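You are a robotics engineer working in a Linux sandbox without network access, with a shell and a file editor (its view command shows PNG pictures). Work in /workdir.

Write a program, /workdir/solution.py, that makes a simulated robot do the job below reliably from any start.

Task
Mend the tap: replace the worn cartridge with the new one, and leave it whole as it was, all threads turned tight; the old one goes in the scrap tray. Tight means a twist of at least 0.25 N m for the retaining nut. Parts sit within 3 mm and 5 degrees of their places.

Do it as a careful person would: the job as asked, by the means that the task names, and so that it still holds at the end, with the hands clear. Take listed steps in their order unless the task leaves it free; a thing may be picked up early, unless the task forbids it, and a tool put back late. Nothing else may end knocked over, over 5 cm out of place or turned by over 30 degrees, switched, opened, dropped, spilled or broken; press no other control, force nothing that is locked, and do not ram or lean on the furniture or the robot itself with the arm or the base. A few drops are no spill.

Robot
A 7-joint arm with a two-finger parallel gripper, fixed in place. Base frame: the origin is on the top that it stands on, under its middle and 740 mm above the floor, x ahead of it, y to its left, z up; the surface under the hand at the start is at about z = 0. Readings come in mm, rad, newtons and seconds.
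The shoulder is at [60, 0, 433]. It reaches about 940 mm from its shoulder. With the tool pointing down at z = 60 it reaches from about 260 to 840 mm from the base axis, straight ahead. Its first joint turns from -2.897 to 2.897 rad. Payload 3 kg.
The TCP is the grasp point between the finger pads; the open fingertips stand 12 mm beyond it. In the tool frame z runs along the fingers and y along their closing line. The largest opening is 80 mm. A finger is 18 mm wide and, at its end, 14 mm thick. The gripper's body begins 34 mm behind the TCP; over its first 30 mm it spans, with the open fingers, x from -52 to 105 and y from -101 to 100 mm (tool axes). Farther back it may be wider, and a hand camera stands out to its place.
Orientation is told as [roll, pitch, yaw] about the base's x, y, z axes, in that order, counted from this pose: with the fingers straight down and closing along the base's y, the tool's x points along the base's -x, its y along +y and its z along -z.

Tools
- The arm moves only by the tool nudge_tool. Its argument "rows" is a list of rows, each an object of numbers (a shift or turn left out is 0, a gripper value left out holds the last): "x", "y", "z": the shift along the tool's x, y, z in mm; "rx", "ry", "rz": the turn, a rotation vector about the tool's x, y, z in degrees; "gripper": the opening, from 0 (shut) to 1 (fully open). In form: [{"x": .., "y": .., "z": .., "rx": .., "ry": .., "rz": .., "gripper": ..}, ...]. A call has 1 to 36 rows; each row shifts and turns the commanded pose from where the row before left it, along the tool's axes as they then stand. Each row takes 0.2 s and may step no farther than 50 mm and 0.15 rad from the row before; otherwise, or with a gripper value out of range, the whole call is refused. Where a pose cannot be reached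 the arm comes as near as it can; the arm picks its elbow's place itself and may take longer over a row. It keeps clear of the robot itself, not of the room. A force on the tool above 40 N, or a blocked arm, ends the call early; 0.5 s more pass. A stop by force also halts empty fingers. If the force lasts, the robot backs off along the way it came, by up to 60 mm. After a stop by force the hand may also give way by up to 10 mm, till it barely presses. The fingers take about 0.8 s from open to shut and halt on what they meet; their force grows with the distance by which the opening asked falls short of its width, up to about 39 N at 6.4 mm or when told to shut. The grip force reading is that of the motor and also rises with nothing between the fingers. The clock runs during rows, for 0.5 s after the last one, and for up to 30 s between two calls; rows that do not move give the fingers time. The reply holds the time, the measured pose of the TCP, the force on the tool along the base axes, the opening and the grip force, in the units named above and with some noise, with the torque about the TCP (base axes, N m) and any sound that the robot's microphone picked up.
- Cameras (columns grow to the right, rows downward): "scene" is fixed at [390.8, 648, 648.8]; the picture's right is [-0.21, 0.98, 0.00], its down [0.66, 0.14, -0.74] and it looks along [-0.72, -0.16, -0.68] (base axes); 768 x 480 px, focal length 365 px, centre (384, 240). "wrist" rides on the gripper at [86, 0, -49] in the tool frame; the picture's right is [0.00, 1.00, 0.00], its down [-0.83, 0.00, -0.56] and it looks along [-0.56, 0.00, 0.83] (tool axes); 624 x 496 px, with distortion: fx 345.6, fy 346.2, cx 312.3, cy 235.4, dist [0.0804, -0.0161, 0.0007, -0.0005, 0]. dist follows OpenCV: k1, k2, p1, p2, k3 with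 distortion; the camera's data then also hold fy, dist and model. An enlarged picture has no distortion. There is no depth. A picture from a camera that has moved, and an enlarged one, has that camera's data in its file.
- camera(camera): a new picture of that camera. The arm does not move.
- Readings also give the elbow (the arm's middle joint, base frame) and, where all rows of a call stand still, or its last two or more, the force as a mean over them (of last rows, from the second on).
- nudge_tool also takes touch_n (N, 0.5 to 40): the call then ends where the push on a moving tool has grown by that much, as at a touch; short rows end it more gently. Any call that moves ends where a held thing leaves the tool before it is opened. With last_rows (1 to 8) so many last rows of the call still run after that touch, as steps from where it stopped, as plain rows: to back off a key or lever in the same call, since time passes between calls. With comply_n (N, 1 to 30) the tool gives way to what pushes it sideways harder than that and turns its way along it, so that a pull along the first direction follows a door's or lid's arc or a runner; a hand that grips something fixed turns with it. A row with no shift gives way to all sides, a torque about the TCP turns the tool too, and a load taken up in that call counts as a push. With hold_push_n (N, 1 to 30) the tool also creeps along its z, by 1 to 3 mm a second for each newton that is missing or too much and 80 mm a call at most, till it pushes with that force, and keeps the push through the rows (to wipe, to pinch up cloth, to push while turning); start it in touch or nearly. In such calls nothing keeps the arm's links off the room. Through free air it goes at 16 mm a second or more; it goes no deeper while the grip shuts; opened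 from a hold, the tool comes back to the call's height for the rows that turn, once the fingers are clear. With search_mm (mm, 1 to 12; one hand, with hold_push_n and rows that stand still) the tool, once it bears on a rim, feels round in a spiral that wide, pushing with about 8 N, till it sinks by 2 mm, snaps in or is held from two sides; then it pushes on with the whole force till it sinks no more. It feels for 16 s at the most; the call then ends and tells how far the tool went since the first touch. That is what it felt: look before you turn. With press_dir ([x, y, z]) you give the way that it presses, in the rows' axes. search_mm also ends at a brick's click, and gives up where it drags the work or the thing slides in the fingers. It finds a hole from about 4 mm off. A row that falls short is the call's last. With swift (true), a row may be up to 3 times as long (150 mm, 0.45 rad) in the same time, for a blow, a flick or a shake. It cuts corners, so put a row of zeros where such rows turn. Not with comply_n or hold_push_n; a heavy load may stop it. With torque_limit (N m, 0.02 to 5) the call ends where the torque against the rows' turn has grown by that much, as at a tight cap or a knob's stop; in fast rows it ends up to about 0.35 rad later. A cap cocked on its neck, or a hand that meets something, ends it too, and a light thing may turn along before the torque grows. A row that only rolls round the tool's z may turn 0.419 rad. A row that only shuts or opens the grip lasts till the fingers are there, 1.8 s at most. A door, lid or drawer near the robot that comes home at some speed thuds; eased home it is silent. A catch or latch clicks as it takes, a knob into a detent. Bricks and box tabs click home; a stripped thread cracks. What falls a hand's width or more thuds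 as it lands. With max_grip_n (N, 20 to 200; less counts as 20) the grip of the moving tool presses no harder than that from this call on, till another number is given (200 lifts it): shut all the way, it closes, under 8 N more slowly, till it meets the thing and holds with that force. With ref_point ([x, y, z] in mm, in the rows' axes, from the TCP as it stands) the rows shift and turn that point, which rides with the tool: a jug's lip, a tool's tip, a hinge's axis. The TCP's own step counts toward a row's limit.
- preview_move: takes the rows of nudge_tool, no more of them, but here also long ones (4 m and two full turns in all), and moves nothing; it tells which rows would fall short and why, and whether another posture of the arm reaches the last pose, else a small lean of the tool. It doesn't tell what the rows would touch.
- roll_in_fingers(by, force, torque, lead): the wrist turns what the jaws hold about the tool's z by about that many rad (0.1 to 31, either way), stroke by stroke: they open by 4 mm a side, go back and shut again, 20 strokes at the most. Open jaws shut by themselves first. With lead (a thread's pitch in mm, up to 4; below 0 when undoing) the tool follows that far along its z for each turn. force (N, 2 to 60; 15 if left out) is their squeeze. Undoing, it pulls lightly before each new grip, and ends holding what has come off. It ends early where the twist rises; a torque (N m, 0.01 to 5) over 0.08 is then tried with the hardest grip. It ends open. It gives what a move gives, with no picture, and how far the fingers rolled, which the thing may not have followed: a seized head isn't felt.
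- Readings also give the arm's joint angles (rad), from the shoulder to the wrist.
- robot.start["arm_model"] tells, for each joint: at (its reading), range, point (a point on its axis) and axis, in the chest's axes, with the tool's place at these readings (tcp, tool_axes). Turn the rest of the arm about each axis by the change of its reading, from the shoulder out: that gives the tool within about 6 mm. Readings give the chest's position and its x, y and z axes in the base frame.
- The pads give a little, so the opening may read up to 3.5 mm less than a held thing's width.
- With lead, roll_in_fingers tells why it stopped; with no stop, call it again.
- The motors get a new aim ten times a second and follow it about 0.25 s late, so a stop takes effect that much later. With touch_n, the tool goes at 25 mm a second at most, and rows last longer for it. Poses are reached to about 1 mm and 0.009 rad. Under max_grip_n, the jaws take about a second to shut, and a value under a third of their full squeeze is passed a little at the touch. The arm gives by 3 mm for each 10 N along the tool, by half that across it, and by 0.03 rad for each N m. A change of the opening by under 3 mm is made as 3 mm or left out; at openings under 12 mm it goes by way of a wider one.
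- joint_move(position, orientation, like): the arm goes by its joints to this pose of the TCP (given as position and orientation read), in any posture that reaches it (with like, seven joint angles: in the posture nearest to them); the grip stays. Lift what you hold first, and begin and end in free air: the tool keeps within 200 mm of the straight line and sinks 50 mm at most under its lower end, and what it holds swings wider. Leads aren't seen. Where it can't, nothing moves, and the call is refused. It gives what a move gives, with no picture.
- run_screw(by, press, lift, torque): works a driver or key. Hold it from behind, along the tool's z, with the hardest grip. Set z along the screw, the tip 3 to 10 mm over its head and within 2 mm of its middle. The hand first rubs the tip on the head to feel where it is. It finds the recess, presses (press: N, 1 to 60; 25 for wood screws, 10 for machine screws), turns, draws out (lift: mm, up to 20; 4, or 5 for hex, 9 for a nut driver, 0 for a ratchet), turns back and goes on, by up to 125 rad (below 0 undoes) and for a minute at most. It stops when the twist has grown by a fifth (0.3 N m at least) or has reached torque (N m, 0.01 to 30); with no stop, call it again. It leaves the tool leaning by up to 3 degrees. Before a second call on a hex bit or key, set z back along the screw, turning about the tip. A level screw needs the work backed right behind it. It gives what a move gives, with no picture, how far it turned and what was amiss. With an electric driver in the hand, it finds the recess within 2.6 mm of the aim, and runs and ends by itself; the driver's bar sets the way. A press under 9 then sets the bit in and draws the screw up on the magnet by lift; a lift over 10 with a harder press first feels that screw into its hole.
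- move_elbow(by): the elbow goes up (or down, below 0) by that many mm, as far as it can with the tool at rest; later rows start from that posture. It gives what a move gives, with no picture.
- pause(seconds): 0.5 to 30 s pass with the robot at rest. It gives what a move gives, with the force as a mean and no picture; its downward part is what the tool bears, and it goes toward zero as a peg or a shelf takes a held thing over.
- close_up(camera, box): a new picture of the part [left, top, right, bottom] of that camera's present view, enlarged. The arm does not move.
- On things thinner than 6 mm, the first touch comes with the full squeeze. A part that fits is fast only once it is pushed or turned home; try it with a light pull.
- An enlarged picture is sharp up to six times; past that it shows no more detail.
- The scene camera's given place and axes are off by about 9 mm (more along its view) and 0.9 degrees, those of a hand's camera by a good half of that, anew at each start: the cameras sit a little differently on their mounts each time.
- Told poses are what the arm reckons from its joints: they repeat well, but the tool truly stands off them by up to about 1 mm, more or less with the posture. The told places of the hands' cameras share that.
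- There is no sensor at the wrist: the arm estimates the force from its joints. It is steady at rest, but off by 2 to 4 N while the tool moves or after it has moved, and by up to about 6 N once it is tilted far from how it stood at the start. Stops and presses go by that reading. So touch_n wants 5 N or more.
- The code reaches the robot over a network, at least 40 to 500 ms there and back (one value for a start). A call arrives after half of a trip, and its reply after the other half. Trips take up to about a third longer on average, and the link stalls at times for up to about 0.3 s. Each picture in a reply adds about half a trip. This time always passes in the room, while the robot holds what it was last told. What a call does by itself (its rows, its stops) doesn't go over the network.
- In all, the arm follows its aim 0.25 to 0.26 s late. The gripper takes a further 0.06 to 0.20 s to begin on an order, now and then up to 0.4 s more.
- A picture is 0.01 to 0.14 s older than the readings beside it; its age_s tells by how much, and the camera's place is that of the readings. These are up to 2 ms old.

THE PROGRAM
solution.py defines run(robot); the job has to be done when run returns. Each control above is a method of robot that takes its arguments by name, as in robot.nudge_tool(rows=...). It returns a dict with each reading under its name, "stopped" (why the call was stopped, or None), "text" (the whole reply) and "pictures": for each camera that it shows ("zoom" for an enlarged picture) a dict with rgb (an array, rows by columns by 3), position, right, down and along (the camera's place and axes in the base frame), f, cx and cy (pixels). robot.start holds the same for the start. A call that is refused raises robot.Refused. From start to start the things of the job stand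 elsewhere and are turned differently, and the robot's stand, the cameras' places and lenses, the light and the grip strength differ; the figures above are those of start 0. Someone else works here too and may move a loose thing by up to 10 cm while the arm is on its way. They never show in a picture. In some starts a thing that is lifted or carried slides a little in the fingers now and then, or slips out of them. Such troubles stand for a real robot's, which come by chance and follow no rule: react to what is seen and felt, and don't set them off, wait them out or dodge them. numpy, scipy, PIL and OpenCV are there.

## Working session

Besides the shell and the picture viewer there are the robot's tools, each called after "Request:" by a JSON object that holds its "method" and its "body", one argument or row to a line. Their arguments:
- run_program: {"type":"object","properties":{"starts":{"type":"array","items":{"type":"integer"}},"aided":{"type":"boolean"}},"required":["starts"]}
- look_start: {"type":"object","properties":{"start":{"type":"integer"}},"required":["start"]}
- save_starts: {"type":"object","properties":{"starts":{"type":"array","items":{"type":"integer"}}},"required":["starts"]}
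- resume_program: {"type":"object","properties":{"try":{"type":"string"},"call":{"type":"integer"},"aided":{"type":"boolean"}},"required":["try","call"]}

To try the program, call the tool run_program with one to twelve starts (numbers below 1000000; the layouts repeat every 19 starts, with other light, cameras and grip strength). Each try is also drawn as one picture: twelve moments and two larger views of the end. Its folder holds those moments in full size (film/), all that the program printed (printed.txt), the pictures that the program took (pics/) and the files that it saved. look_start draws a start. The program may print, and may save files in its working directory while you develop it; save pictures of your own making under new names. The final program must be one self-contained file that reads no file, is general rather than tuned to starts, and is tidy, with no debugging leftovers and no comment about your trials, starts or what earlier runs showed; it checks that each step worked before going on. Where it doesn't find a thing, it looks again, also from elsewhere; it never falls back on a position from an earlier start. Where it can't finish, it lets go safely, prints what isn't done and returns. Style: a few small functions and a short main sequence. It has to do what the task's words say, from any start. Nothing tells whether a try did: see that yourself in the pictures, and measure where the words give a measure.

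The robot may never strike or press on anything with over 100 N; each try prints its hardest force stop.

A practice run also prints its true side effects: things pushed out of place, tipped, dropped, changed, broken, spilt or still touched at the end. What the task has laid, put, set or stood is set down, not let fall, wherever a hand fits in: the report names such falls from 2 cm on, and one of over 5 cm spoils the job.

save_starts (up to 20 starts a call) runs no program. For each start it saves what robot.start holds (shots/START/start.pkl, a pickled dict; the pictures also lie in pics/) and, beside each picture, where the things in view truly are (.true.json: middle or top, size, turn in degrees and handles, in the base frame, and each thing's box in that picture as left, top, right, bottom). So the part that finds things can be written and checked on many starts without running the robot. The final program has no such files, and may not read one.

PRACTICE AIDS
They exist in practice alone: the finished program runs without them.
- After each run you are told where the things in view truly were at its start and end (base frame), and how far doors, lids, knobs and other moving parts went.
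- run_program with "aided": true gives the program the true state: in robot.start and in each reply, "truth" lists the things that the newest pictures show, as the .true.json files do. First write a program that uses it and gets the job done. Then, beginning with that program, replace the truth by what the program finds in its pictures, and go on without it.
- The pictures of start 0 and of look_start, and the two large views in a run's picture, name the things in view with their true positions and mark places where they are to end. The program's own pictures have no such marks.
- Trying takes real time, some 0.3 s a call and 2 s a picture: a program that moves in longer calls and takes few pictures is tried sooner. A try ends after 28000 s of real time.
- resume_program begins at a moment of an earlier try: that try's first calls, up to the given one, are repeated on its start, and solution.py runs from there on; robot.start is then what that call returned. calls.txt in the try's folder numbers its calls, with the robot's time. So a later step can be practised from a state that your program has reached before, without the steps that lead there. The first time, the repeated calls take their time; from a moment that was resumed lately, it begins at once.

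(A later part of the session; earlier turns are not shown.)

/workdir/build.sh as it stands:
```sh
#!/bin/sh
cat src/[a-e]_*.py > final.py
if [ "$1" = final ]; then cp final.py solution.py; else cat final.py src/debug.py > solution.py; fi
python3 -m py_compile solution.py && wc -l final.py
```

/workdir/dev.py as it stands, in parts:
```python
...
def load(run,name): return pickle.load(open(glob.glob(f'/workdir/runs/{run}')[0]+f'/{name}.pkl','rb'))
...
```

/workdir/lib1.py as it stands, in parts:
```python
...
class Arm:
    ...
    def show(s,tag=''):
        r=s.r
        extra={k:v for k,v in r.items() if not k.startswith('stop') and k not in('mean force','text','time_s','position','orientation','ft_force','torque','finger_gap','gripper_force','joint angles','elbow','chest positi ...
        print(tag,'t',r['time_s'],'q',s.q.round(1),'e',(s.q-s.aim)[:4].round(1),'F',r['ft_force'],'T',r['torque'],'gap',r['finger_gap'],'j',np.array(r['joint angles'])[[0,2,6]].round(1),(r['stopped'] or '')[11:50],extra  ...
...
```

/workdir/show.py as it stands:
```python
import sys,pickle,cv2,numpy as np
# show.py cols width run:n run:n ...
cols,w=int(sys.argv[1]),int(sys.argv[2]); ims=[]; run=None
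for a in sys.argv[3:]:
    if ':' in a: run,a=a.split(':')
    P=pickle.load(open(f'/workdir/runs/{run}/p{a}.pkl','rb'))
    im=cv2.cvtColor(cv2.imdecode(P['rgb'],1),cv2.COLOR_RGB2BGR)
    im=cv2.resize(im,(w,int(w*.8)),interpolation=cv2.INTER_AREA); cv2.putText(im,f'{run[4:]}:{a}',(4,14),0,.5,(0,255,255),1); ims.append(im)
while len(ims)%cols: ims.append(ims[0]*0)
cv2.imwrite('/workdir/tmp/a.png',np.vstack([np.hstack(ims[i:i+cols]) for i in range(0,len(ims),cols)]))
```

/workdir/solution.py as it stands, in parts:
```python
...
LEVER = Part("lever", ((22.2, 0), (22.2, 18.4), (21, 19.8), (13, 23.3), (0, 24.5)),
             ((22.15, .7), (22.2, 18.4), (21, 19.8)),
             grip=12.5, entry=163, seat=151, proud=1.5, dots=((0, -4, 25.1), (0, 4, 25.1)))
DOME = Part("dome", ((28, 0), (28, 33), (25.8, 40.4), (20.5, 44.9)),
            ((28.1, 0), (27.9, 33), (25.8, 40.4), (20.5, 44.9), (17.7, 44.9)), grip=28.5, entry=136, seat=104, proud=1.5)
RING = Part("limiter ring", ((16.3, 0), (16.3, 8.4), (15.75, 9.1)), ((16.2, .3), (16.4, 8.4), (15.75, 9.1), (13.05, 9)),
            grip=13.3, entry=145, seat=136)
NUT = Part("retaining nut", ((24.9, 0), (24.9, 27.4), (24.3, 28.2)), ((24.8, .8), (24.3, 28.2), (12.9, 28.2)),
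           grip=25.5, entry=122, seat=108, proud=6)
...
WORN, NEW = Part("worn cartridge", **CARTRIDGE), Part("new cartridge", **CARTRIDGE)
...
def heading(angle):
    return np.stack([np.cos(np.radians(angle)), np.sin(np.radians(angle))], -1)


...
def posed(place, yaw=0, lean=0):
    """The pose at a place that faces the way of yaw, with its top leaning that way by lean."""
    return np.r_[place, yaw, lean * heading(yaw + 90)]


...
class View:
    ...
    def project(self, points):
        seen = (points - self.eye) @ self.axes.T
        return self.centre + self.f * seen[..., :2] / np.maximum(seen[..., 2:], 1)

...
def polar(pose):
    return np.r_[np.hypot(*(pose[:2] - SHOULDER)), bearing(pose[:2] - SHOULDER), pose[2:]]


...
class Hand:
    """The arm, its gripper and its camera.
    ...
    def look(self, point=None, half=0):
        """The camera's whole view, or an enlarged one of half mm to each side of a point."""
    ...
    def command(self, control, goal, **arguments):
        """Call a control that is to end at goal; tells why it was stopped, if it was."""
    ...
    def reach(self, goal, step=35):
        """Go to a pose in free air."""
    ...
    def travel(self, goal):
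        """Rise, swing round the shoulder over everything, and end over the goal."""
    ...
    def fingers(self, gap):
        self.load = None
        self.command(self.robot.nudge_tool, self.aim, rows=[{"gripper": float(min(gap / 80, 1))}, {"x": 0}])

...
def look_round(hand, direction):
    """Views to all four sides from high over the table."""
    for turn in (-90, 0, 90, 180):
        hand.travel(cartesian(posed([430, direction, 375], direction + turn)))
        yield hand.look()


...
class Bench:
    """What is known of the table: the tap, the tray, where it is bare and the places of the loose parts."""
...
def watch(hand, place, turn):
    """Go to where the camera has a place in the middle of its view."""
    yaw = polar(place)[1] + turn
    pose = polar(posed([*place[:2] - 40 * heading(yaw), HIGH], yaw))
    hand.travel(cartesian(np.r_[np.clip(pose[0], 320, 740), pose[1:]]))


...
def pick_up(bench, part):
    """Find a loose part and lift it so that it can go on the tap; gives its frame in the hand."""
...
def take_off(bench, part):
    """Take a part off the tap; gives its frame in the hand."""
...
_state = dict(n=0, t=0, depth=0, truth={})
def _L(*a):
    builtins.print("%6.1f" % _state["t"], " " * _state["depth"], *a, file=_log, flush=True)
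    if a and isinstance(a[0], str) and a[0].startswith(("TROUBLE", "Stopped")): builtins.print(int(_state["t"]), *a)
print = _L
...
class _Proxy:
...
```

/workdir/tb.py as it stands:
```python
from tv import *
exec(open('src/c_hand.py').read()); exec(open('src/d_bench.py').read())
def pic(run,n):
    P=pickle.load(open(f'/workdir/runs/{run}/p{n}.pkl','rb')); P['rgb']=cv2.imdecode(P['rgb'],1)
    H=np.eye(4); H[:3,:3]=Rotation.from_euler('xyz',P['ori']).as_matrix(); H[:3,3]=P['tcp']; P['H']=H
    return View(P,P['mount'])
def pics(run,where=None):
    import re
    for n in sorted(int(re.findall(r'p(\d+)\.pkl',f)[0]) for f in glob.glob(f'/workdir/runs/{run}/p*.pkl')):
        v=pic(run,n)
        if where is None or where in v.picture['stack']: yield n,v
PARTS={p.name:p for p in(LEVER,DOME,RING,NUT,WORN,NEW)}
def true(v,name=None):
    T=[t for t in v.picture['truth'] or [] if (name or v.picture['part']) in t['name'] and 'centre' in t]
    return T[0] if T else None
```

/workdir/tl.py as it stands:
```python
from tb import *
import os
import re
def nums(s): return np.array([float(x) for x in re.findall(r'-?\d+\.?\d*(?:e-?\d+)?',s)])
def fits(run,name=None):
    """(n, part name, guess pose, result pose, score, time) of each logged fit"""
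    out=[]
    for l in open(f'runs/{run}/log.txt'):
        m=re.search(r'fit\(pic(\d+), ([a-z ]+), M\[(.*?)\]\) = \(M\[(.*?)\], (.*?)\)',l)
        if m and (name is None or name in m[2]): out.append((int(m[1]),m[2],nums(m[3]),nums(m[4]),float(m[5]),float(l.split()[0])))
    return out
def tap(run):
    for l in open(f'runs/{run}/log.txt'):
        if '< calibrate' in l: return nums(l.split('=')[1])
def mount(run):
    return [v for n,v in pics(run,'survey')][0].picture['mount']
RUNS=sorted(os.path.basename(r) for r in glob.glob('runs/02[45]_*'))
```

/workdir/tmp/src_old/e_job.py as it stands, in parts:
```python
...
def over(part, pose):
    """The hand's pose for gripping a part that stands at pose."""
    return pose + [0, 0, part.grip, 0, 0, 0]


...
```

View /workdir/tmp/a.png

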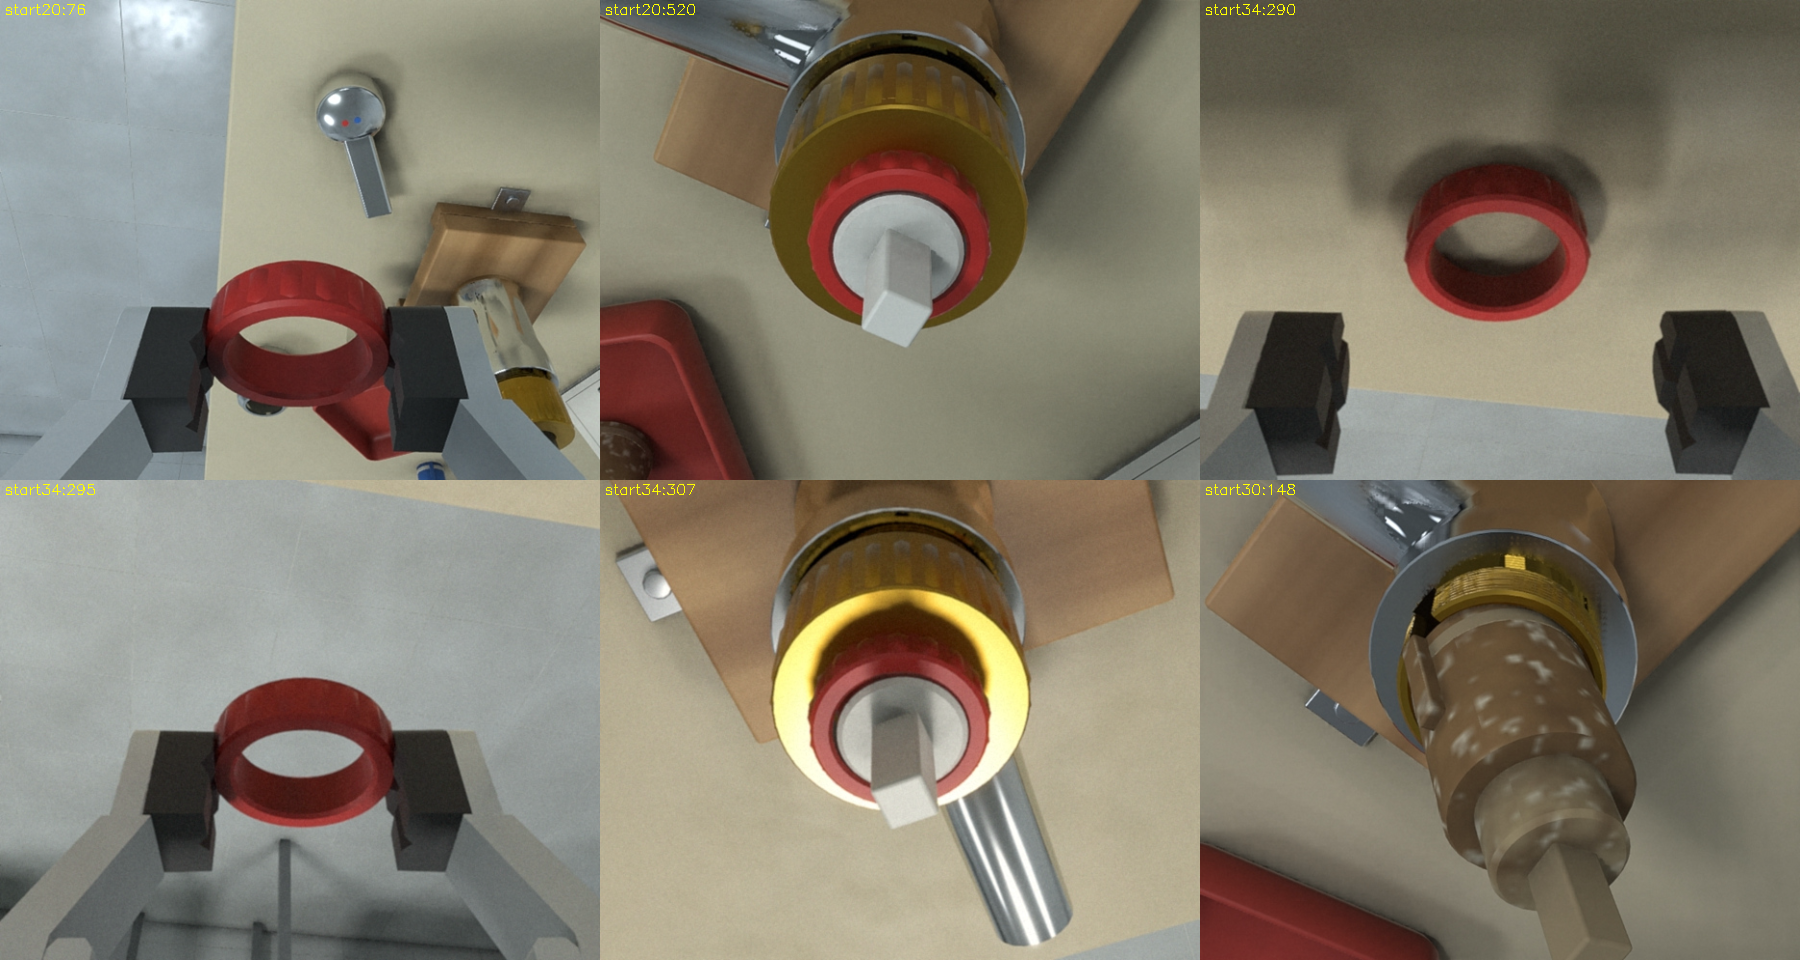

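```bash
cd /workdir
cat > exp26.py <<'E'

def _exp(robot):
    hand = Hand(robot); bench = Bench(hand)
    rng = np.random.default_rng(int(abs(robot.start["pictures"]["wrist"]["f"]) * 1000))
    key = {LEVER: "lever", DOME: "dome", RING: "ring", NUT: "nut", WORN: "worn", NEW: "new"}
    seen = {}
    def note(v):
        for t in _state["truth"].values(): seen[t["name"]] = t
    for part in (LEVER, DOME, RING, NUT, WORN, NEW):
        try:
            try:
                held = pick_up(bench, part) if part is NEW else take_off(bench, part)
                way = bench.tap[3] + rng.choice([-1, 1]) * rng.uniform(50, 130)
                far = rng.uniform(60, 170)
                pose = posed([*(bench.tap[:2] + far * heading(way)), 235], hand.aim[3])
                if not 300 < polar(pose)[0] < 720: pose[:2] = 2 * bench.tap[:2] - pose[:2]
                hand.travel(pose)
                z = part.grip + (170 if far < 140 else rng.uniform(120, 170))
                hand.reach(np.r_[hand.aim[:2], z, hand.aim[3:]])
                _L("DROP", part.name, far, z - part.grip)
                hand.load = None
                hand.command(robot.nudge_tool, hand.aim, rows=[{"gripper": 1., "x": float(rng.uniform(-8, 8)), "y": float(rng.uniform(-8, 8)), "ry": float(rng.uniform(-5, 5))}, {"z": -10}, {"z": -10}])
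            except Trouble as e:
                _L("SLIP", part.name, e); hand.fingers(80)
            _state["part"] = part.name
            for k in [k for k in _state["truth"] if key[part] in k]: del _state["truth"][k]
            def where():
                T = [t for k, t in _state["truth"].items() if key[part] in k and "centre" in t]
                return np.array(T[0]["centre"], float) if T else None
            def after(): 
                for v in look_round(hand, polar(bench.tap)[1]):
                    c = where()
                    if c is not None:
                        p = v.project(c)
                        if 0 < p[0] < 624 and 0 < p[1] < 496: (lambda: hand.look(c, 75))()
            after()
            c = where(); _L("LIES", part.name, c)
            if c is not None and c[2] > -20 and 250 < polar(c)[0] < 830:
                def near():
                    for turn in (0, 120):
                        watch(hand, np.r_[c, 0, 0, 0], turn); hand.look(c, 60)
                near()
            if c is not None and c[2] > 100: break
        except Trouble as e:
            _L("TROUBLE", e)
def run(robot):
    try: _exp(_Proxy(robot)); builtins.print("returned")
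    except Exception as e:
        _L(traceback.format_exc()); builtins.print("FAILED", repr(e), _state.get("part"))
E
./build.sh && cat exp26.py >> solution.py && python3 -m py_compile solution.py; python3 - <<'E'
import pickle
P=pickle.load(open('/workdir/runs/025_start22/p44.pkl','rb'))
for t in P['truth']: print(t)
E
```

```text
985 final.py
{'name': 'new cartridge', 'centre': [280.0, 224.0, 37.0], 'size': [35.0, 38.0, 74.0], 'yaw': -50.0, 'tilt': 0, 'foot_top_z': [0.0, 74.0]}
{'name': 'cover dome', 'centre': [443.0, 462.0, 126.0], 'size': [56.0, 56.0, 44.0], 'yaw': -135.0, 'tilt': 0, 'foot_top_z': [104.0, 149.0]}
{'name': 'mixer lever', 'centre': [405.0, 370.0, 29.0], 'size': [45.0, 105.0, 31.0], 'yaw': -18.0, 'tilt': 89, 'foot_top_z': [-5.0, 64.0]}
{'name': 'scrap tray', 'top': [440.0, 299.0, 4.0], 'size': [144.0, 104.0], 'yaw': -154.0}
{'name': 'scrap tray', 'centre': [440.0, 299.0, 14.0], 'size': [150.0, 110.0, 28.0], 'yaw': -154.0, 'tilt': 0, 'foot_top_z': [0.0, 28.0]}
{'name': 'tap leaflet', 'centre': [512.0, 46.0, 133.0], 'size': [420.0, 193.0, 265.0], 'yaw': -143.0, 'tilt': 0, 'foot_top_z': [0.0, 265.0]}
```

Request:
{"method": "run_program", "body": {
  "starts": [1,2,4,5,6,7,8,10,12,14,15,17],
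  "aided": true
}}

```text
start 1: the program ran to its end; ended at 463 s after 273 calls; force stops 0; side effects: tap cartridge worn was dropped, not set down; tap nut was dropped, not set down; tap lever was dropped, not set down; tap cartridge was dropped, not set down; picture: runs/026_start1/film.png
truly, at the start (base frame, mm): new cartridge middle [629.0, 501.0, 37.0], turned -31.0 degrees; cover dome middle [406.0, 174.0, 126.0], turned 45.0 degrees; mixer lever middle [427.0, 153.0, 167.0], turned 45.0 degrees; scrap tray top [585.0, 315.0, 4.0], turned -98.0 degrees; tap leaflet middle [199.0, 409.0, 133.0], turned 28.0 degrees; scrap tray middle [585.0, 315.0, 14.0], turned -98.0 degrees
truly, at the end (base frame, mm): new cartridge middle [384.0, 61.0, 37.0], turned 82.0 degrees; limiter ring middle [520.0, 202.0, 5.0], turned 46.0 degrees; retaining nut middle [344.0, 349.0, 14.0], turned -95.0 degrees; cover dome middle [396.0, 13.0, 22.0], turned 45.0 degrees; mixer lever middle [453.0, 221.0, 45.0], turned 45.0 degrees; worn cartridge middle [496.0, 267.0, 37.0], turned 43.0 degrees; scrap tray middle [585.0, 315.0, 14.0], turned -98.0 degrees
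returned

start 2: the program ran to its end; ended at 447 s after 252 calls; force stops 0; side effects: tap cartridge worn was dropped, not set down; picture: runs/026_start2/film.png
truly, at the start (base frame, mm): new cartridge middle [668.0, -182.0, 37.0], turned -41.0 degrees; cover dome middle [360.0, -264.0, 126.0], turned 0.0 degrees; mixer lever middle [360.0, -294.0, 167.0], turned 0.0 degrees; scrap tray top [529.0, -261.0, 4.0], turned -114.0 degrees; scrap tray middle [529.0, -261.0, 14.0], turned -114.0 degrees; tap leaflet middle [471.0, 104.0, 133.0], turned 2.0 degrees
truly, at the end (base frame, mm): new cartridge middle [264.0, -319.0, 37.0], turned -40.0 degrees; limiter ring middle [434.0, -390.0, 5.0], turned 1.0 degrees; retaining nut middle [416.0, -150.0, 14.0], turned -42.0 degrees; cover dome middle [238.0, -375.0, 22.0], turned 0.0 degrees; mixer lever middle [426.0, -265.0, 45.0], turned 0.0 degrees; worn cartridge middle [541.0, -267.0, 22.0], turned -116.0 degrees; scrap tray top [532.0, -262.0, 4.0], turned -113.0 degrees; scrap tray middle [532.0, -262.0, 14.0], turned -113.0 degrees
returned

start 4: the program ran to its end; ended at 450 s after 256 calls; force stops 0; side effects: tap cartridge worn was dropped, not set down; picture: runs/026_start4/film.png
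truly, at the start (base frame, mm): new cartridge middle [685.0, -54.0, 37.0], turned 170.0 degrees; cover dome middle [410.0, -164.0, 126.0], turned 0.0 degrees; mixer lever middle [410.0, -194.0, 167.0], turned 0.0 degrees; scrap tray top [535.0, -66.0, 4.0], turned 123.0 degrees
truly, at the end (base frame, mm): new cartridge middle [319.0, -226.0, 37.0], turned 167.0 degrees; limiter ring middle [510.0, -224.0, 5.0], turned 2.0 degrees; retaining nut middle [547.0, -93.0, 18.0], turned -175.0 degrees; cover dome middle [286.0, -270.0, 22.0], turned 0.0 degrees; mixer lever middle [516.0, -200.0, 18.0], turned 39.0 degrees; worn cartridge middle [585.0, -168.0, 16.0], turned 135.0 degrees; scrap tray top [543.0, -60.0, 4.0], turned 126.0 degrees; scrap tray middle [543.0, -60.0, 14.0], turned 126.0 degrees
returned

start 5: the program ran to its end; ended at 404 s after 260 calls; force stops 0; side effects: tap cartridge worn was dropped, not set down; picture: runs/026_start5/film.png
truly, at the start (base frame, mm): new cartridge middle [663.0, -261.0, 37.0], turned -60.0 degrees; cover dome middle [410.0, -214.0, 126.0], turned 0.0 degrees; mixer lever middle [410.0, -244.0, 167.0], turned 0.0 degrees; scrap tray top [604.0, -131.0, 4.0], turned -18.0 degrees
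truly, at the end (base frame, mm): new cartridge middle [312.0, -270.0, 37.0], turned -62.0 degrees; limiter ring middle [512.0, -272.0, 5.0], turned -4.0 degrees; retaining nut middle [573.0, -125.0, 29.0], turned 130.0 degrees; cover dome middle [288.0, -319.0, 22.0], turned 0.0 degrees; mixer lever middle [479.0, -223.0, 45.0], turned 0.0 degrees; worn cartridge middle [538.0, -209.0, 37.0], turned 5.0 degrees; scrap tray top [604.0, -131.0, 4.0], turned -18.0 degrees; scrap tray middle [604.0, -131.0, 14.0], turned -18.0 degrees
returned

start 6: the program ran to its end; ended at 519 s after 257 calls; force stops 0; side effects: tap cartridge worn was dropped, not set down; tap nut was dropped, not set down; tap cartridge was dropped, not set down; tap lever was dropped, not set down; picture: runs/026_start6/film.png
truly, at the start (base frame, mm): new cartridge middle [347.0, 372.0, 37.0], turned 140.0 degrees; cover dome middle [335.0, 174.0, 126.0], turned 45.0 degrees; mixer lever middle [356.0, 153.0, 167.0], turned 45.0 degrees; scrap tray top [469.0, 302.0, 4.0], turned -158.0 degrees; tap leaflet middle [167.0, 477.0, 133.0], turned 52.0 degrees; scrap tray middle [469.0, 302.0, 14.0], turned -158.0 degrees
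truly, at the end (base frame, mm): new cartridge middle [400.0, 466.0, 17.0], turned -141.0 degrees; retaining nut middle [254.0, 311.0, 14.0], turned -76.0 degrees; cover dome middle [197.0, 318.0, 22.0], turned -66.0 degrees; mixer lever middle [387.0, 215.0, 45.0], turned 46.0 degrees; worn cartridge middle [470.0, 337.0, 22.0], turned -68.0 degrees; scrap tray top [474.0, 301.0, 4.0], turned -158.0 degrees; scrap tray middle [474.0, 301.0, 14.0], turned -158.0 degrees; tap leaflet middle [167.0, 477.0, 133.0], turned 52.0 degrees
returned

start 7: the program ran to its end; ended at 410 s after 258 calls; force stops 0; side effects: tap cartridge worn was dropped, not set down; tap nut was dropped, not set down; tap lever was dropped, not set down; tap cartridge was dropped, not set down; picture: runs/026_start7/film.png
truly, at the start (base frame, mm): new cartridge middle [288.0, 201.0, 37.0], turned -16.0 degrees; cover dome middle [370.0, 139.0, 126.0], turned 45.0 degrees; mixer lever middle [392.0, 117.0, 167.0], turned 45.0 degrees; scrap tray top [450.0, 287.0, 4.0], turned -35.0 degrees
truly, at the end (base frame, mm): new cartridge middle [340.0, 249.0, 19.0], turned 147.0 degrees; retaining nut middle [440.0, 272.0, 29.0], turned -113.0 degrees; cover dome middle [480.0, 252.0, 26.0], turned 51.0 degrees; mixer lever middle [417.0, 175.0, 45.0], turned 37.0 degrees; worn cartridge middle [441.0, 188.0, 50.0], turned 26.0 degrees; scrap tray top [451.0, 287.0, 4.0], turned -35.0 degrees; scrap tray middle [451.0, 287.0, 14.0], turned -35.0 degrees; tap leaflet middle [339.0, 488.0, 133.0], turned 46.0 degrees
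returned

start 8: the program ran to its end; ended at 411 s after 257 calls; force stops 0; side effects: tap cartridge worn was dropped, not set down; picture: runs/026_start8/film.png
truly, at the start (base frame, mm): new cartridge middle [534.0, -346.0, 37.0], turned -114.0 degrees; cover dome middle [410.0, -264.0, 126.0], turned 0.0 degrees; mixer lever middle [410.0, -294.0, 167.0], turned 0.0 degrees; scrap tray top [534.0, -151.0, 4.0], turned 121.0 degrees
truly, at the end (base frame, mm): new cartridge middle [317.0, -321.0, 37.0], turned -113.0 degrees; limiter ring middle [523.0, -293.0, 5.0], turned 139.0 degrees; retaining nut middle [545.0, -193.0, 18.0], turned 179.0 degrees; cover dome middle [285.0, -367.0, 22.0], turned 0.0 degrees; mixer lever middle [477.0, -273.0, 45.0], turned 0.0 degrees; worn cartridge middle [541.0, -260.0, 37.0], turned -4.0 degrees; scrap tray top [534.0, -151.0, 4.0], turned 121.0 degrees; scrap tray middle [534.0, -151.0, 14.0], turned 121.0 degrees
returned

start 10: the program ran to its end; ended at 404 s after 244 calls; force stops 0; side effects: tap cartridge worn was dropped, not set down; picture: runs/026_start10/film.png
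truly, at the start (base frame, mm): new cartridge middle [293.0, -473.0, 37.0], turned 16.0 degrees; cover dome middle [209.0, -300.0, 126.0], turned -45.0 degrees; mixer lever middle [188.0, -321.0, 167.0], turned -45.0 degrees; scrap tray top [475.0, -407.0, 4.0], turned -129.0 degrees
truly, at the end (base frame, mm): new cartridge middle [299.0, -345.0, 43.0], turned 25.0 degrees; limiter ring middle [237.0, -413.0, 5.0], turned -45.0 degrees; retaining nut middle [303.0, -341.0, 14.0], turned 102.0 degrees; cover dome middle [388.0, -314.0, 22.0], turned -55.0 degrees; mixer lever middle [374.0, -258.0, 12.0], turned 78.0 degrees; worn cartridge middle [309.0, -403.0, 37.0], turned -38.0 degrees; scrap tray top [475.0, -407.0, 4.0], turned -129.0 degrees; scrap tray middle [475.0, -407.0, 14.0], turned -129.0 degrees; tap leaflet middle [474.0, -109.0, 133.0], turned -50.0 degrees
returned

start 12: the program ran to its end; ended at 418 s after 251 calls; force stops 0; side effects: tap cartridge worn was dropped, not set down; picture: runs/026_start12/film.png
truly, at the start (base frame, mm): new cartridge middle [659.0, 259.0, 37.0], turned -52.0 degrees; cover dome middle [406.0, 103.0, 126.0], turned 45.0 degrees; mixer lever middle [427.0, 82.0, 167.0], turned 45.0 degrees; scrap tray top [409.0, 283.0, 4.0], turned 11.0 degrees; scrap tray middle [409.0, 283.0, 14.0], turned 11.0 degrees; tap leaflet middle [305.0, 522.0, 133.0], turned 45.0 degrees
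truly, at the end (base frame, mm): new cartridge middle [379.0, 2.0, 37.0], turned -51.0 degrees; limiter ring middle [520.0, 135.0, 5.0], turned 45.0 degrees; retaining nut middle [452.0, 300.0, 18.0], turned 163.0 degrees; cover dome middle [394.0, -57.0, 22.0], turned 45.0 degrees; mixer lever middle [460.0, 145.0, 45.0], turned 45.0 degrees; worn cartridge middle [493.0, 201.0, 37.0], turned 47.0 degrees; scrap tray top [409.0, 283.0, 4.0], turned 10.0 degrees; scrap tray middle [409.0, 283.0, 14.0], turned 10.0 degrees
returned

start 14: the program ran to its end; ended at 419 s after 269 calls; force stops 0; side effects: tap cartridge worn was dropped, not set down; picture: runs/026_start14/film.png
truly, at the start (base frame, mm): new cartridge middle [377.0, 404.0, 37.0], turned -35.0 degrees; cover dome middle [371.0, 139.0, 126.0], turned 45.0 degrees; mixer lever middle [392.0, 117.0, 167.0], turned 45.0 degrees; scrap tray top [540.0, 234.0, 4.0], turned -68.0 degrees; tap leaflet middle [216.0, 465.0, 133.0], turned 45.0 degrees
truly, at the end (base frame, mm): new cartridge middle [344.0, 307.0, 37.0], turned 100.0 degrees; limiter ring middle [487.0, 166.0, 5.0], turned 47.0 degrees; retaining nut middle [433.0, 280.0, 24.0], turned -152.0 degrees; cover dome middle [399.0, 314.0, 22.0], turned 38.0 degrees; mixer lever middle [419.0, 183.0, 45.0], turned 46.0 degrees; worn cartridge middle [458.0, 231.0, 37.0], turned 51.0 degrees; scrap tray top [542.0, 234.0, 4.0], turned -69.0 degrees; tap leaflet middle [216.0, 465.0, 133.0], turned 45.0 degrees; scrap tray middle [542.0, 234.0, 14.0], turned -69.0 degrees
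returned

start 15: the program ran to its end; ended at 500 s after 259 calls; force stops 0; side effects: tap cartridge worn was dropped, not set down; picture: runs/026_start15/film.png
truly, at the start (base frame, mm): new cartridge middle [48.0, 361.0, 37.0], turned -103.0 degrees; cover dome middle [301.0, 604.0, 126.0], turned -135.0 degrees; mixer lever middle [280.0, 625.0, 167.0], turned -135.0 degrees; scrap tray top [197.0, 444.0, 4.0], turned 145.0 degrees; tap leaflet middle [479.0, 269.0, 133.0], turned -139.0 degrees; scrap tray middle [197.0, 444.0, 14.0], turned 145.0 degrees
truly, at the end (base frame, mm): new cartridge middle [341.0, 450.0, 19.0], turned -99.0 degrees; limiter ring middle [187.0, 578.0, 5.0], turned -136.0 degrees; retaining nut middle [228.0, 444.0, 29.0], turned -129.0 degrees; cover dome middle [410.0, 470.0, 22.0], turned -23.0 degrees; mixer lever middle [250.0, 565.0, 45.0], turned -140.0 degrees; worn cartridge middle [224.0, 540.0, 36.0], turned -179.0 degrees; scrap tray top [193.0, 437.0, 4.0], turned 142.0 degrees; tap leaflet middle [479.0, 269.0, 133.0], turned -139.0 degrees; scrap tray middle [193.0, 437.0, 14.0], turned 142.0 degrees
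returned

start 17: the program ran to its end; ended at 436 s after 263 calls; force stops 0; side effects: tap cartridge worn was dropped, not set down; picture: runs/026_start17/film.png
truly, at the start (base frame, mm): new cartridge middle [270.0, 493.0, 37.0], turned -136.0 degrees; cover dome middle [214.0, 360.0, 126.0], turned 90.0 degrees; mixer lever middle [244.0, 360.0, 167.0], turned 90.0 degrees; scrap tray top [116.0, 509.0, 4.0], turned 76.0 degrees
truly, at the end (base frame, mm): new cartridge middle [271.0, 270.0, 37.0], turned -136.0 degrees; limiter ring middle [267.0, 455.0, 5.0], turned -86.0 degrees; retaining nut middle [125.0, 508.0, 18.0], turned 38.0 degrees; cover dome middle [317.0, 235.0, 22.0], turned 90.0 degrees; mixer lever middle [225.0, 428.0, 45.0], turned 90.0 degrees; worn cartridge middle [205.0, 492.0, 37.0], turned 90.0 degrees; scrap tray top [119.0, 509.0, 4.0], turned 73.0 degrees; scrap tray middle [119.0, 509.0, 14.0], turned 73.0 degrees
returned
```

```bash
cd /workdir; grep -h -E "SLIP|TROUBLE" runs/026_*/log.txt | cut -c1-100; cat > t17.py <<'E'
from tl import *
key = {"lever": "lever", "dome": "dome", "limiter ring": "ring", "retaining nut": "nut", "worn cartridge": "worn", "new cartridge": "new"}
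D=[]
for run in sorted(os.path.basename(r) for r in glob.glob('runs/026_*')):
    P={}
    for n,v in pics(run):
        st=v.picture['stack']
        if 'near' in st: P.setdefault(v.picture['part'],{}).setdefault('near',[]).append(n); P[v.picture['part']]['t']=true(v,key[v.picture['part']]) or P[v.picture['part']].get('t')
        elif '<lambda>' in st: P.setdefault(v.picture['part'],{}).setdefault('zoom',[]).append(n)
        elif 'after' in st: P.setdefault(v.picture['part'],{}).setdefault('full',[]).append(n)
        elif 'survey' in st: P.setdefault('ref',{}).setdefault('full',[]).append(n)
    print(run,' '.join('%s:t%s,z%d'%(key[k],p['t']['tilt'],p['t']['centre'][2]) if p.get('t') else key[k]+':?' for k,p in P.items() if k!='ref'))
    for k,p in P.items():
        if k!='ref': D.append(dict(p,run=run,part=k,ref=P['ref']['full']))
pickle.dump(D,open('tmp/drops.pkl','wb'))
E
python3 t17.py
```

```text
026_start1 lever:t0,z45 dome:t0,z22 ring:t0,z5 nut:t180,z14 worn:t0,z37 new:t0,z37
026_start10 lever:t176,z12 dome:t0,z22 ring:t0,z5 nut:? worn:? new:t17,z43
026_start12 lever:t0,z45 dome:t0,z22 ring:t0,z5 nut:t180,z18 worn:t0,z37 new:t0,z37
026_start14 lever:t0,z45 dome:t0,z22 ring:t0,z5 nut:t90,z25 worn:t0,z37 new:t0,z37
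026_start15 lever:t0,z45 dome:t180,z22 ring:t0,z5 nut:t90,z29 worn:t44,z37 new:t90,z19
026_start17 lever:t0,z45 dome:t0,z22 ring:t180,z5 nut:t180,z18 worn:t0,z37 new:t0,z37
026_start2 lever:t0,z45 dome:t0,z22 ring:t0,z5 nut:t180,z14 worn:t90,z22 new:t0,z37
026_start4 lever:t119,z20 dome:t0,z22 ring:t0,z5 nut:t0,z18 worn:t90,z16 new:t0,z37
026_start5 lever:t0,z45 dome:t0,z22 ring:t0,z5 nut:t90,z29 worn:t0,z37 new:t0,z37
026_start6 lever:t0,z45 dome:t180,z22 ring:t0,z5 nut:t180,z14 worn:t90,z22 new:t90,z17
026_start7 lever:t0,z45 dome:t180,z26 ring:t0,z5 nut:t90,z29 worn:t36,z50 new:t90,z19
026_start8 lever:t0,z45 dome:t0,z22 ring:t180,z5 nut:t0,z18 worn:t0,z37 new:t0,z37
```

```bash
cd /workdir
python3 - <<'E'
import pickle,os
D=pickle.load(open('/workdir/tmp/drops.pkl','rb'))
def g(s,p,i): 
    d=[d for d in D if d['run']==f'026_start{s}' and p in d['part']][0]; return f"{d['run']}:{d['near'][i]}"
L=[g(1,'nut',0),g(15,'dome',0),g(17,'ring',0),g(14,'nut',0),g(15,'new',0),g(6,'new',1),g(10,'lever',0),g(4,'lever',1),g(1,'lever',0)]
os.system('cd /workdir; python3 show.py 3 600 '+' '.join(L)); print(L)
E
```

```text
['026_start1:186', '026_start15:93', '026_start17:118', '026_start14:202', '026_start15:257', '026_start6:257', '026_start10:65', '026_start4:65', '026_start1:58']
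```

View /workdir/tmp/a.png

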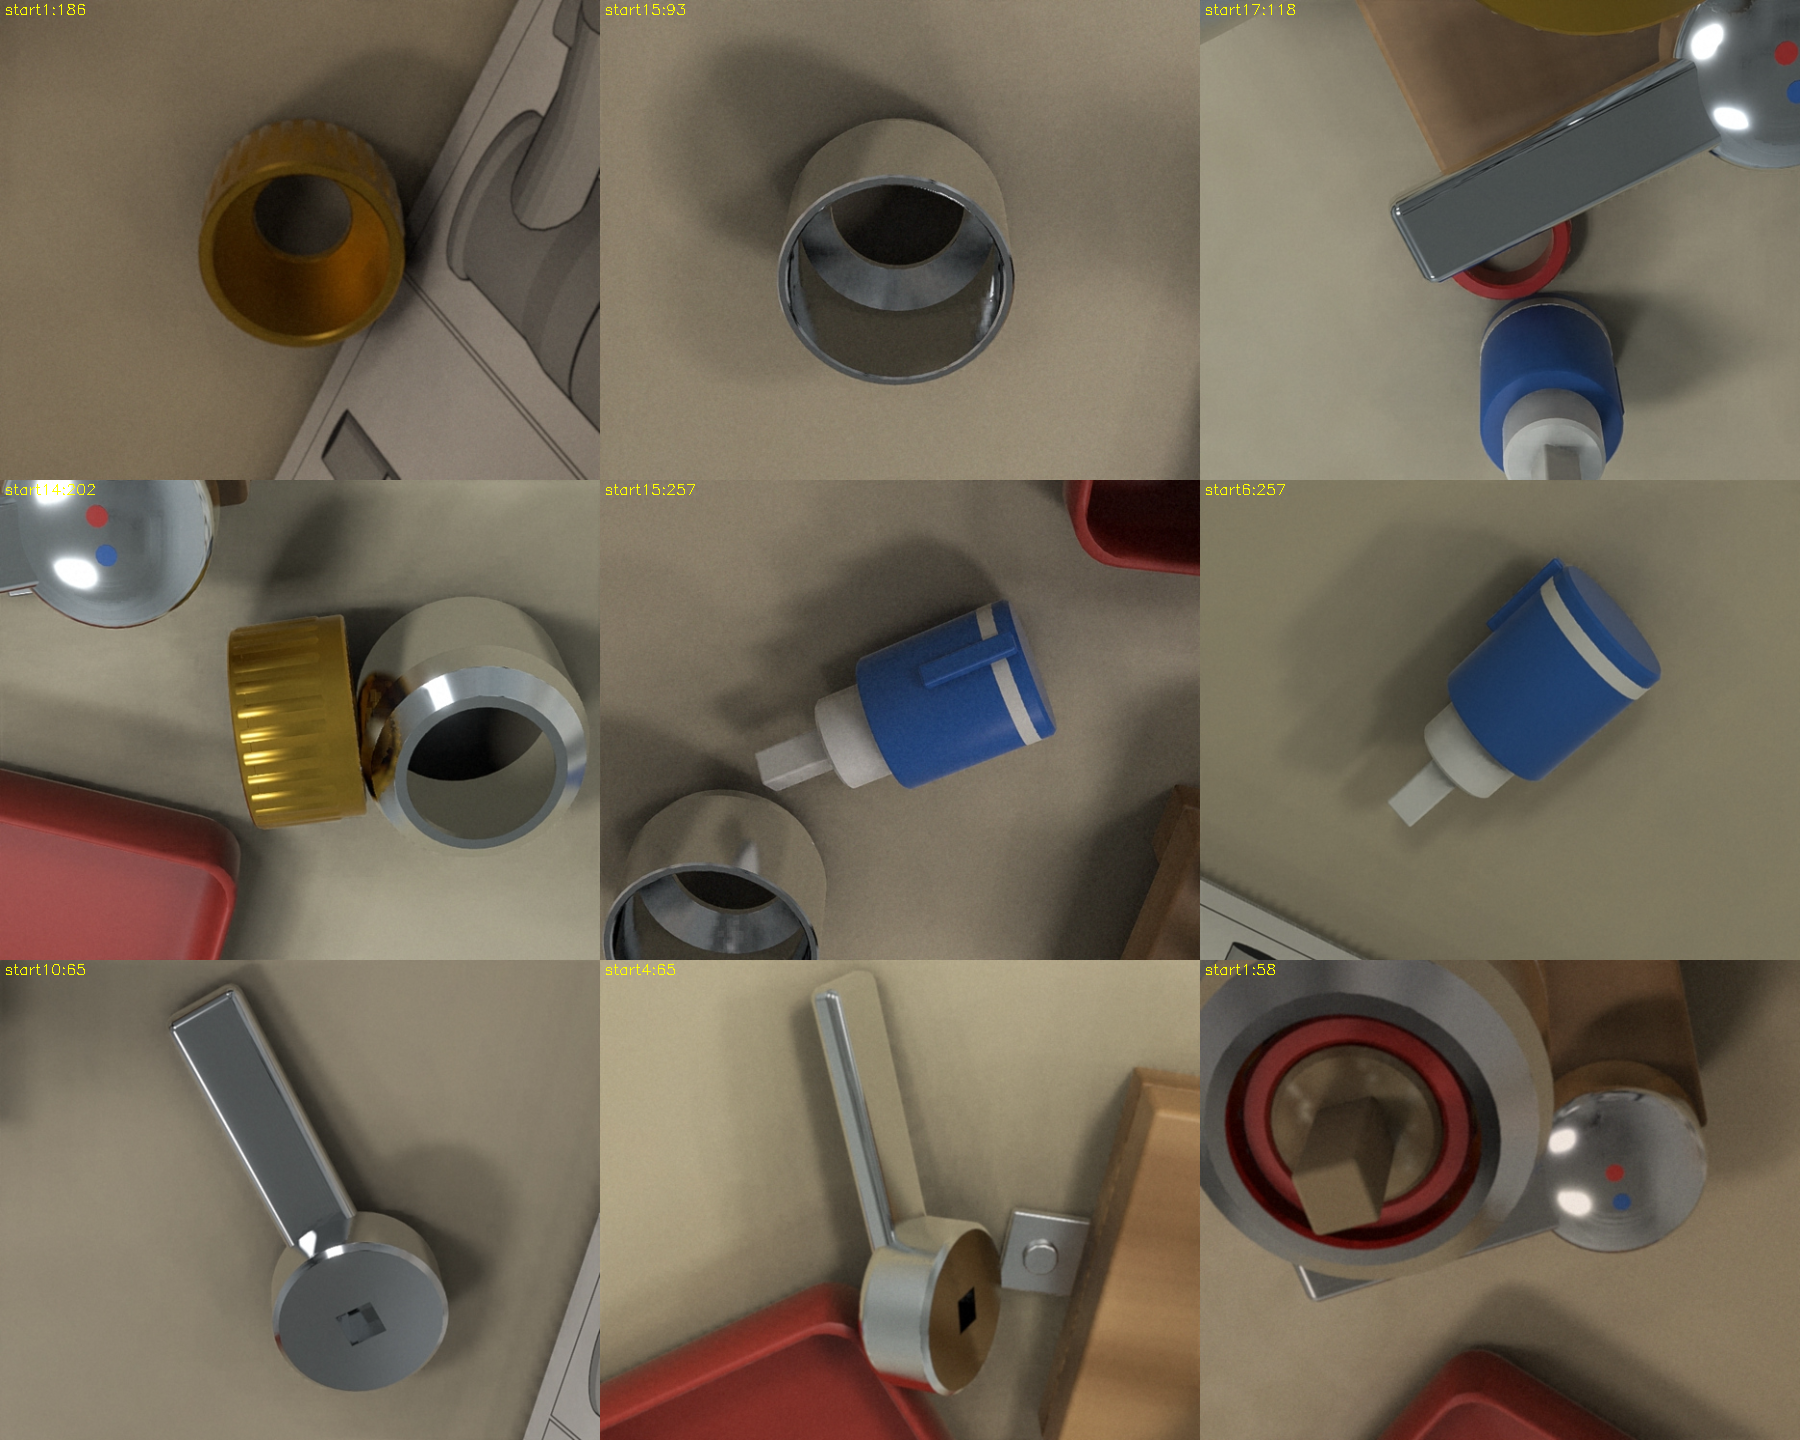

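```bash
cd /workdir && for f in runs/025_*/log.txt; do echo $f $(grep -E "^ *[0-9.]+ +(new cartridge|retaining nut|limiter ring|dome|lever) \(" $f | awk '{n=($2=="dome"||$2=="lever")?$2:$3; k=($2=="dome"||$2=="lever")?6:7; printf "%s:%.1f ", substr(n,1,4), $k}' | cut -c1-170); done; grep -h HEIGHT runs/025_*/log.txt | awk '{printf "%s:%.1f ", $(NF-1), $NF}'; echo; python3 - <<'E'
import pickle,glob,numpy as np
s=pickle.load(open(glob.glob('/workdir/shots/*/start.pkl')[0],'rb'))
for k,v in s['arm_model'].items():
    if isinstance(v,list) and isinstance(v[0],dict):
        for j in v: print(j)
    else: print(k,v)
E
```

```text
runs/025_start20/log.txt cart:22.6 cart:-0.2 nut:0.1 nut:-0.1 ring:-0.1 dome:-0.5 leve:11.9 leve:11.7 leve:11.4 leve:12.7 leve:12.4 leve:10.9 leve:12.6 leve:10.9 leve:12.9 leve:10.7 leve:11.0 lev
runs/025_start22/log.txt
runs/025_start23/log.txt cart:-0.0 nut:-0.0 nut:0.1 nut:0.1 nut:0.4 ring:0.1 dome:-0.6 leve:0.5
runs/025_start24/log.txt
runs/025_start25/log.txt cart:-0.1 nut:0.9 nut:0.2 nut:-0.0 nut:0.5 nut:-0.3 nut:0.2
runs/025_start27/log.txt cart:23.8 cart:23.5 cart:24.4 cart:-0.1 nut:1.1 nut:0.3 nut:0.2 nut:0.0 nut:0.8
runs/025_start29/log.txt cart:0.3 nut:-0.1 nut:0.2 nut:0.4 nut:0.3 nut:0.3 nut:0.2
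runs/025_start30/log.txt
runs/025_start31/log.txt cart:23.1 cart:23.5 cart:23.7 cart:-0.0 nut:0.2 nut:-0.0 nut:0.5 nut:0.2 nut:1.7 nut:-0.1
runs/025_start32/log.txt cart:-0.0 nut:0.1 nut:0.5 nut:0.5 nut:0.4 nut:0.5 nut:0.3
runs/025_start33/log.txt
runs/025_start34/log.txt cart:-0.1 nut:0.1 ring:0.1 dome:-0.3 leve:11.0 leve:13.0 leve:11.7 leve:12.6 leve:12.0 leve:13.1 leve:11.8 leve:12.4 leve:11.9 leve:12.9 leve:12.9 leve:11.2 leve:13.3 lev
cartridge:-0.1 nut:0.3 ring:1.3 dome:-0.2 lever:0.0 cartridge:-0.2 nut:0.9 ring:1.7 dome:-0.1 lever:0.3 cartridge:-0.5 cartridge:0.5 cartridge:0.1 cartridge:-0.2 cartridge:0.1 cartridge:-0.0 nut:0.1 ring:1.1 dome:-0.1 lever:0.0 
at [0.0288, -0.3159, 0.02775, 2.5241, 0.01379, 0.9348, 0.05376]
range [[-2.86234, 2.86234], [-1.72788, 1.72788], [-2.86234, 2.86234], [0.10472, 3.03687], [-2.86234, 2.86234], [-0.57596, 3.12414], [-3.64774, 2.07694]]
point [[60.0, 0.0, 0.0], [60.0, 0.0, 0.0], [-38.1, -2.8, 300.4], [40.1, 1.7, 326.0], [397.4, 20.0, 163.8], [397.4, 20.0, 163.8], [485.1, 24.4, 56.6]]
axis [[0.0, 0.0, 1.0], [-0.0288, 0.9996, 0.0], [-0.3106, -0.0089, 0.9505], [-0.0551, 0.9984, -0.0086], [0.8027, 0.0391, -0.5952], [-0.0468, 0.9989, 0.0025], [-0.0016, 0.0025, -1.0]]
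slides [False, False, False, False, False, False, False]
tcp [484.9, 24.6, -43.4]
tool_axes [[-1.0, 0.007, 0.0016], [0.007, 1.0, 0.0024], [-0.0016, 0.0025, -1.0]]
```

```bash
cd /workdir && ls runs/025_start34/film/ runs/026_start1/film; python3 - <<'E'
import cv2,glob,numpy as np
fs=sorted(glob.glob('/workdir/runs/025_start34/film/*'))
print([(f[-14:],cv2.imread(f).shape) for f in fs][:3])
ims=[cv2.imread(f) for f in fs[1:10]]
ims=[cv2.resize(i,(640,400)) for i in ims]
cv2.imwrite('/workdir/tmp/a.png',np.vstack([np.hstack(ims[i:i+3]) for i in (0,3,6)]))
E
```

```text
runs/025_start34/film/:
00_0s.png
01_42s.png
02_68s.png
03_104s.png
04_148s.png
05_186s.png
06_266s.png
07_336s.png
08_470s.png
09_649s.png
10_723s.png
11_835s.png

runs/026_start1/film:
00_0s.png
01_25s.png
02_46s.png
03_73s.png
04_100s.png
05_134s.png
06_160s.png
07_202s.png
08_253s.png
09_314s.png
10_373s.png
11_463s.png
[('film/00_0s.png', (400, 640, 3)), ('ilm/01_42s.png', (400, 640, 3)), ('ilm/02_68s.png', (400, 640, 3))]
```

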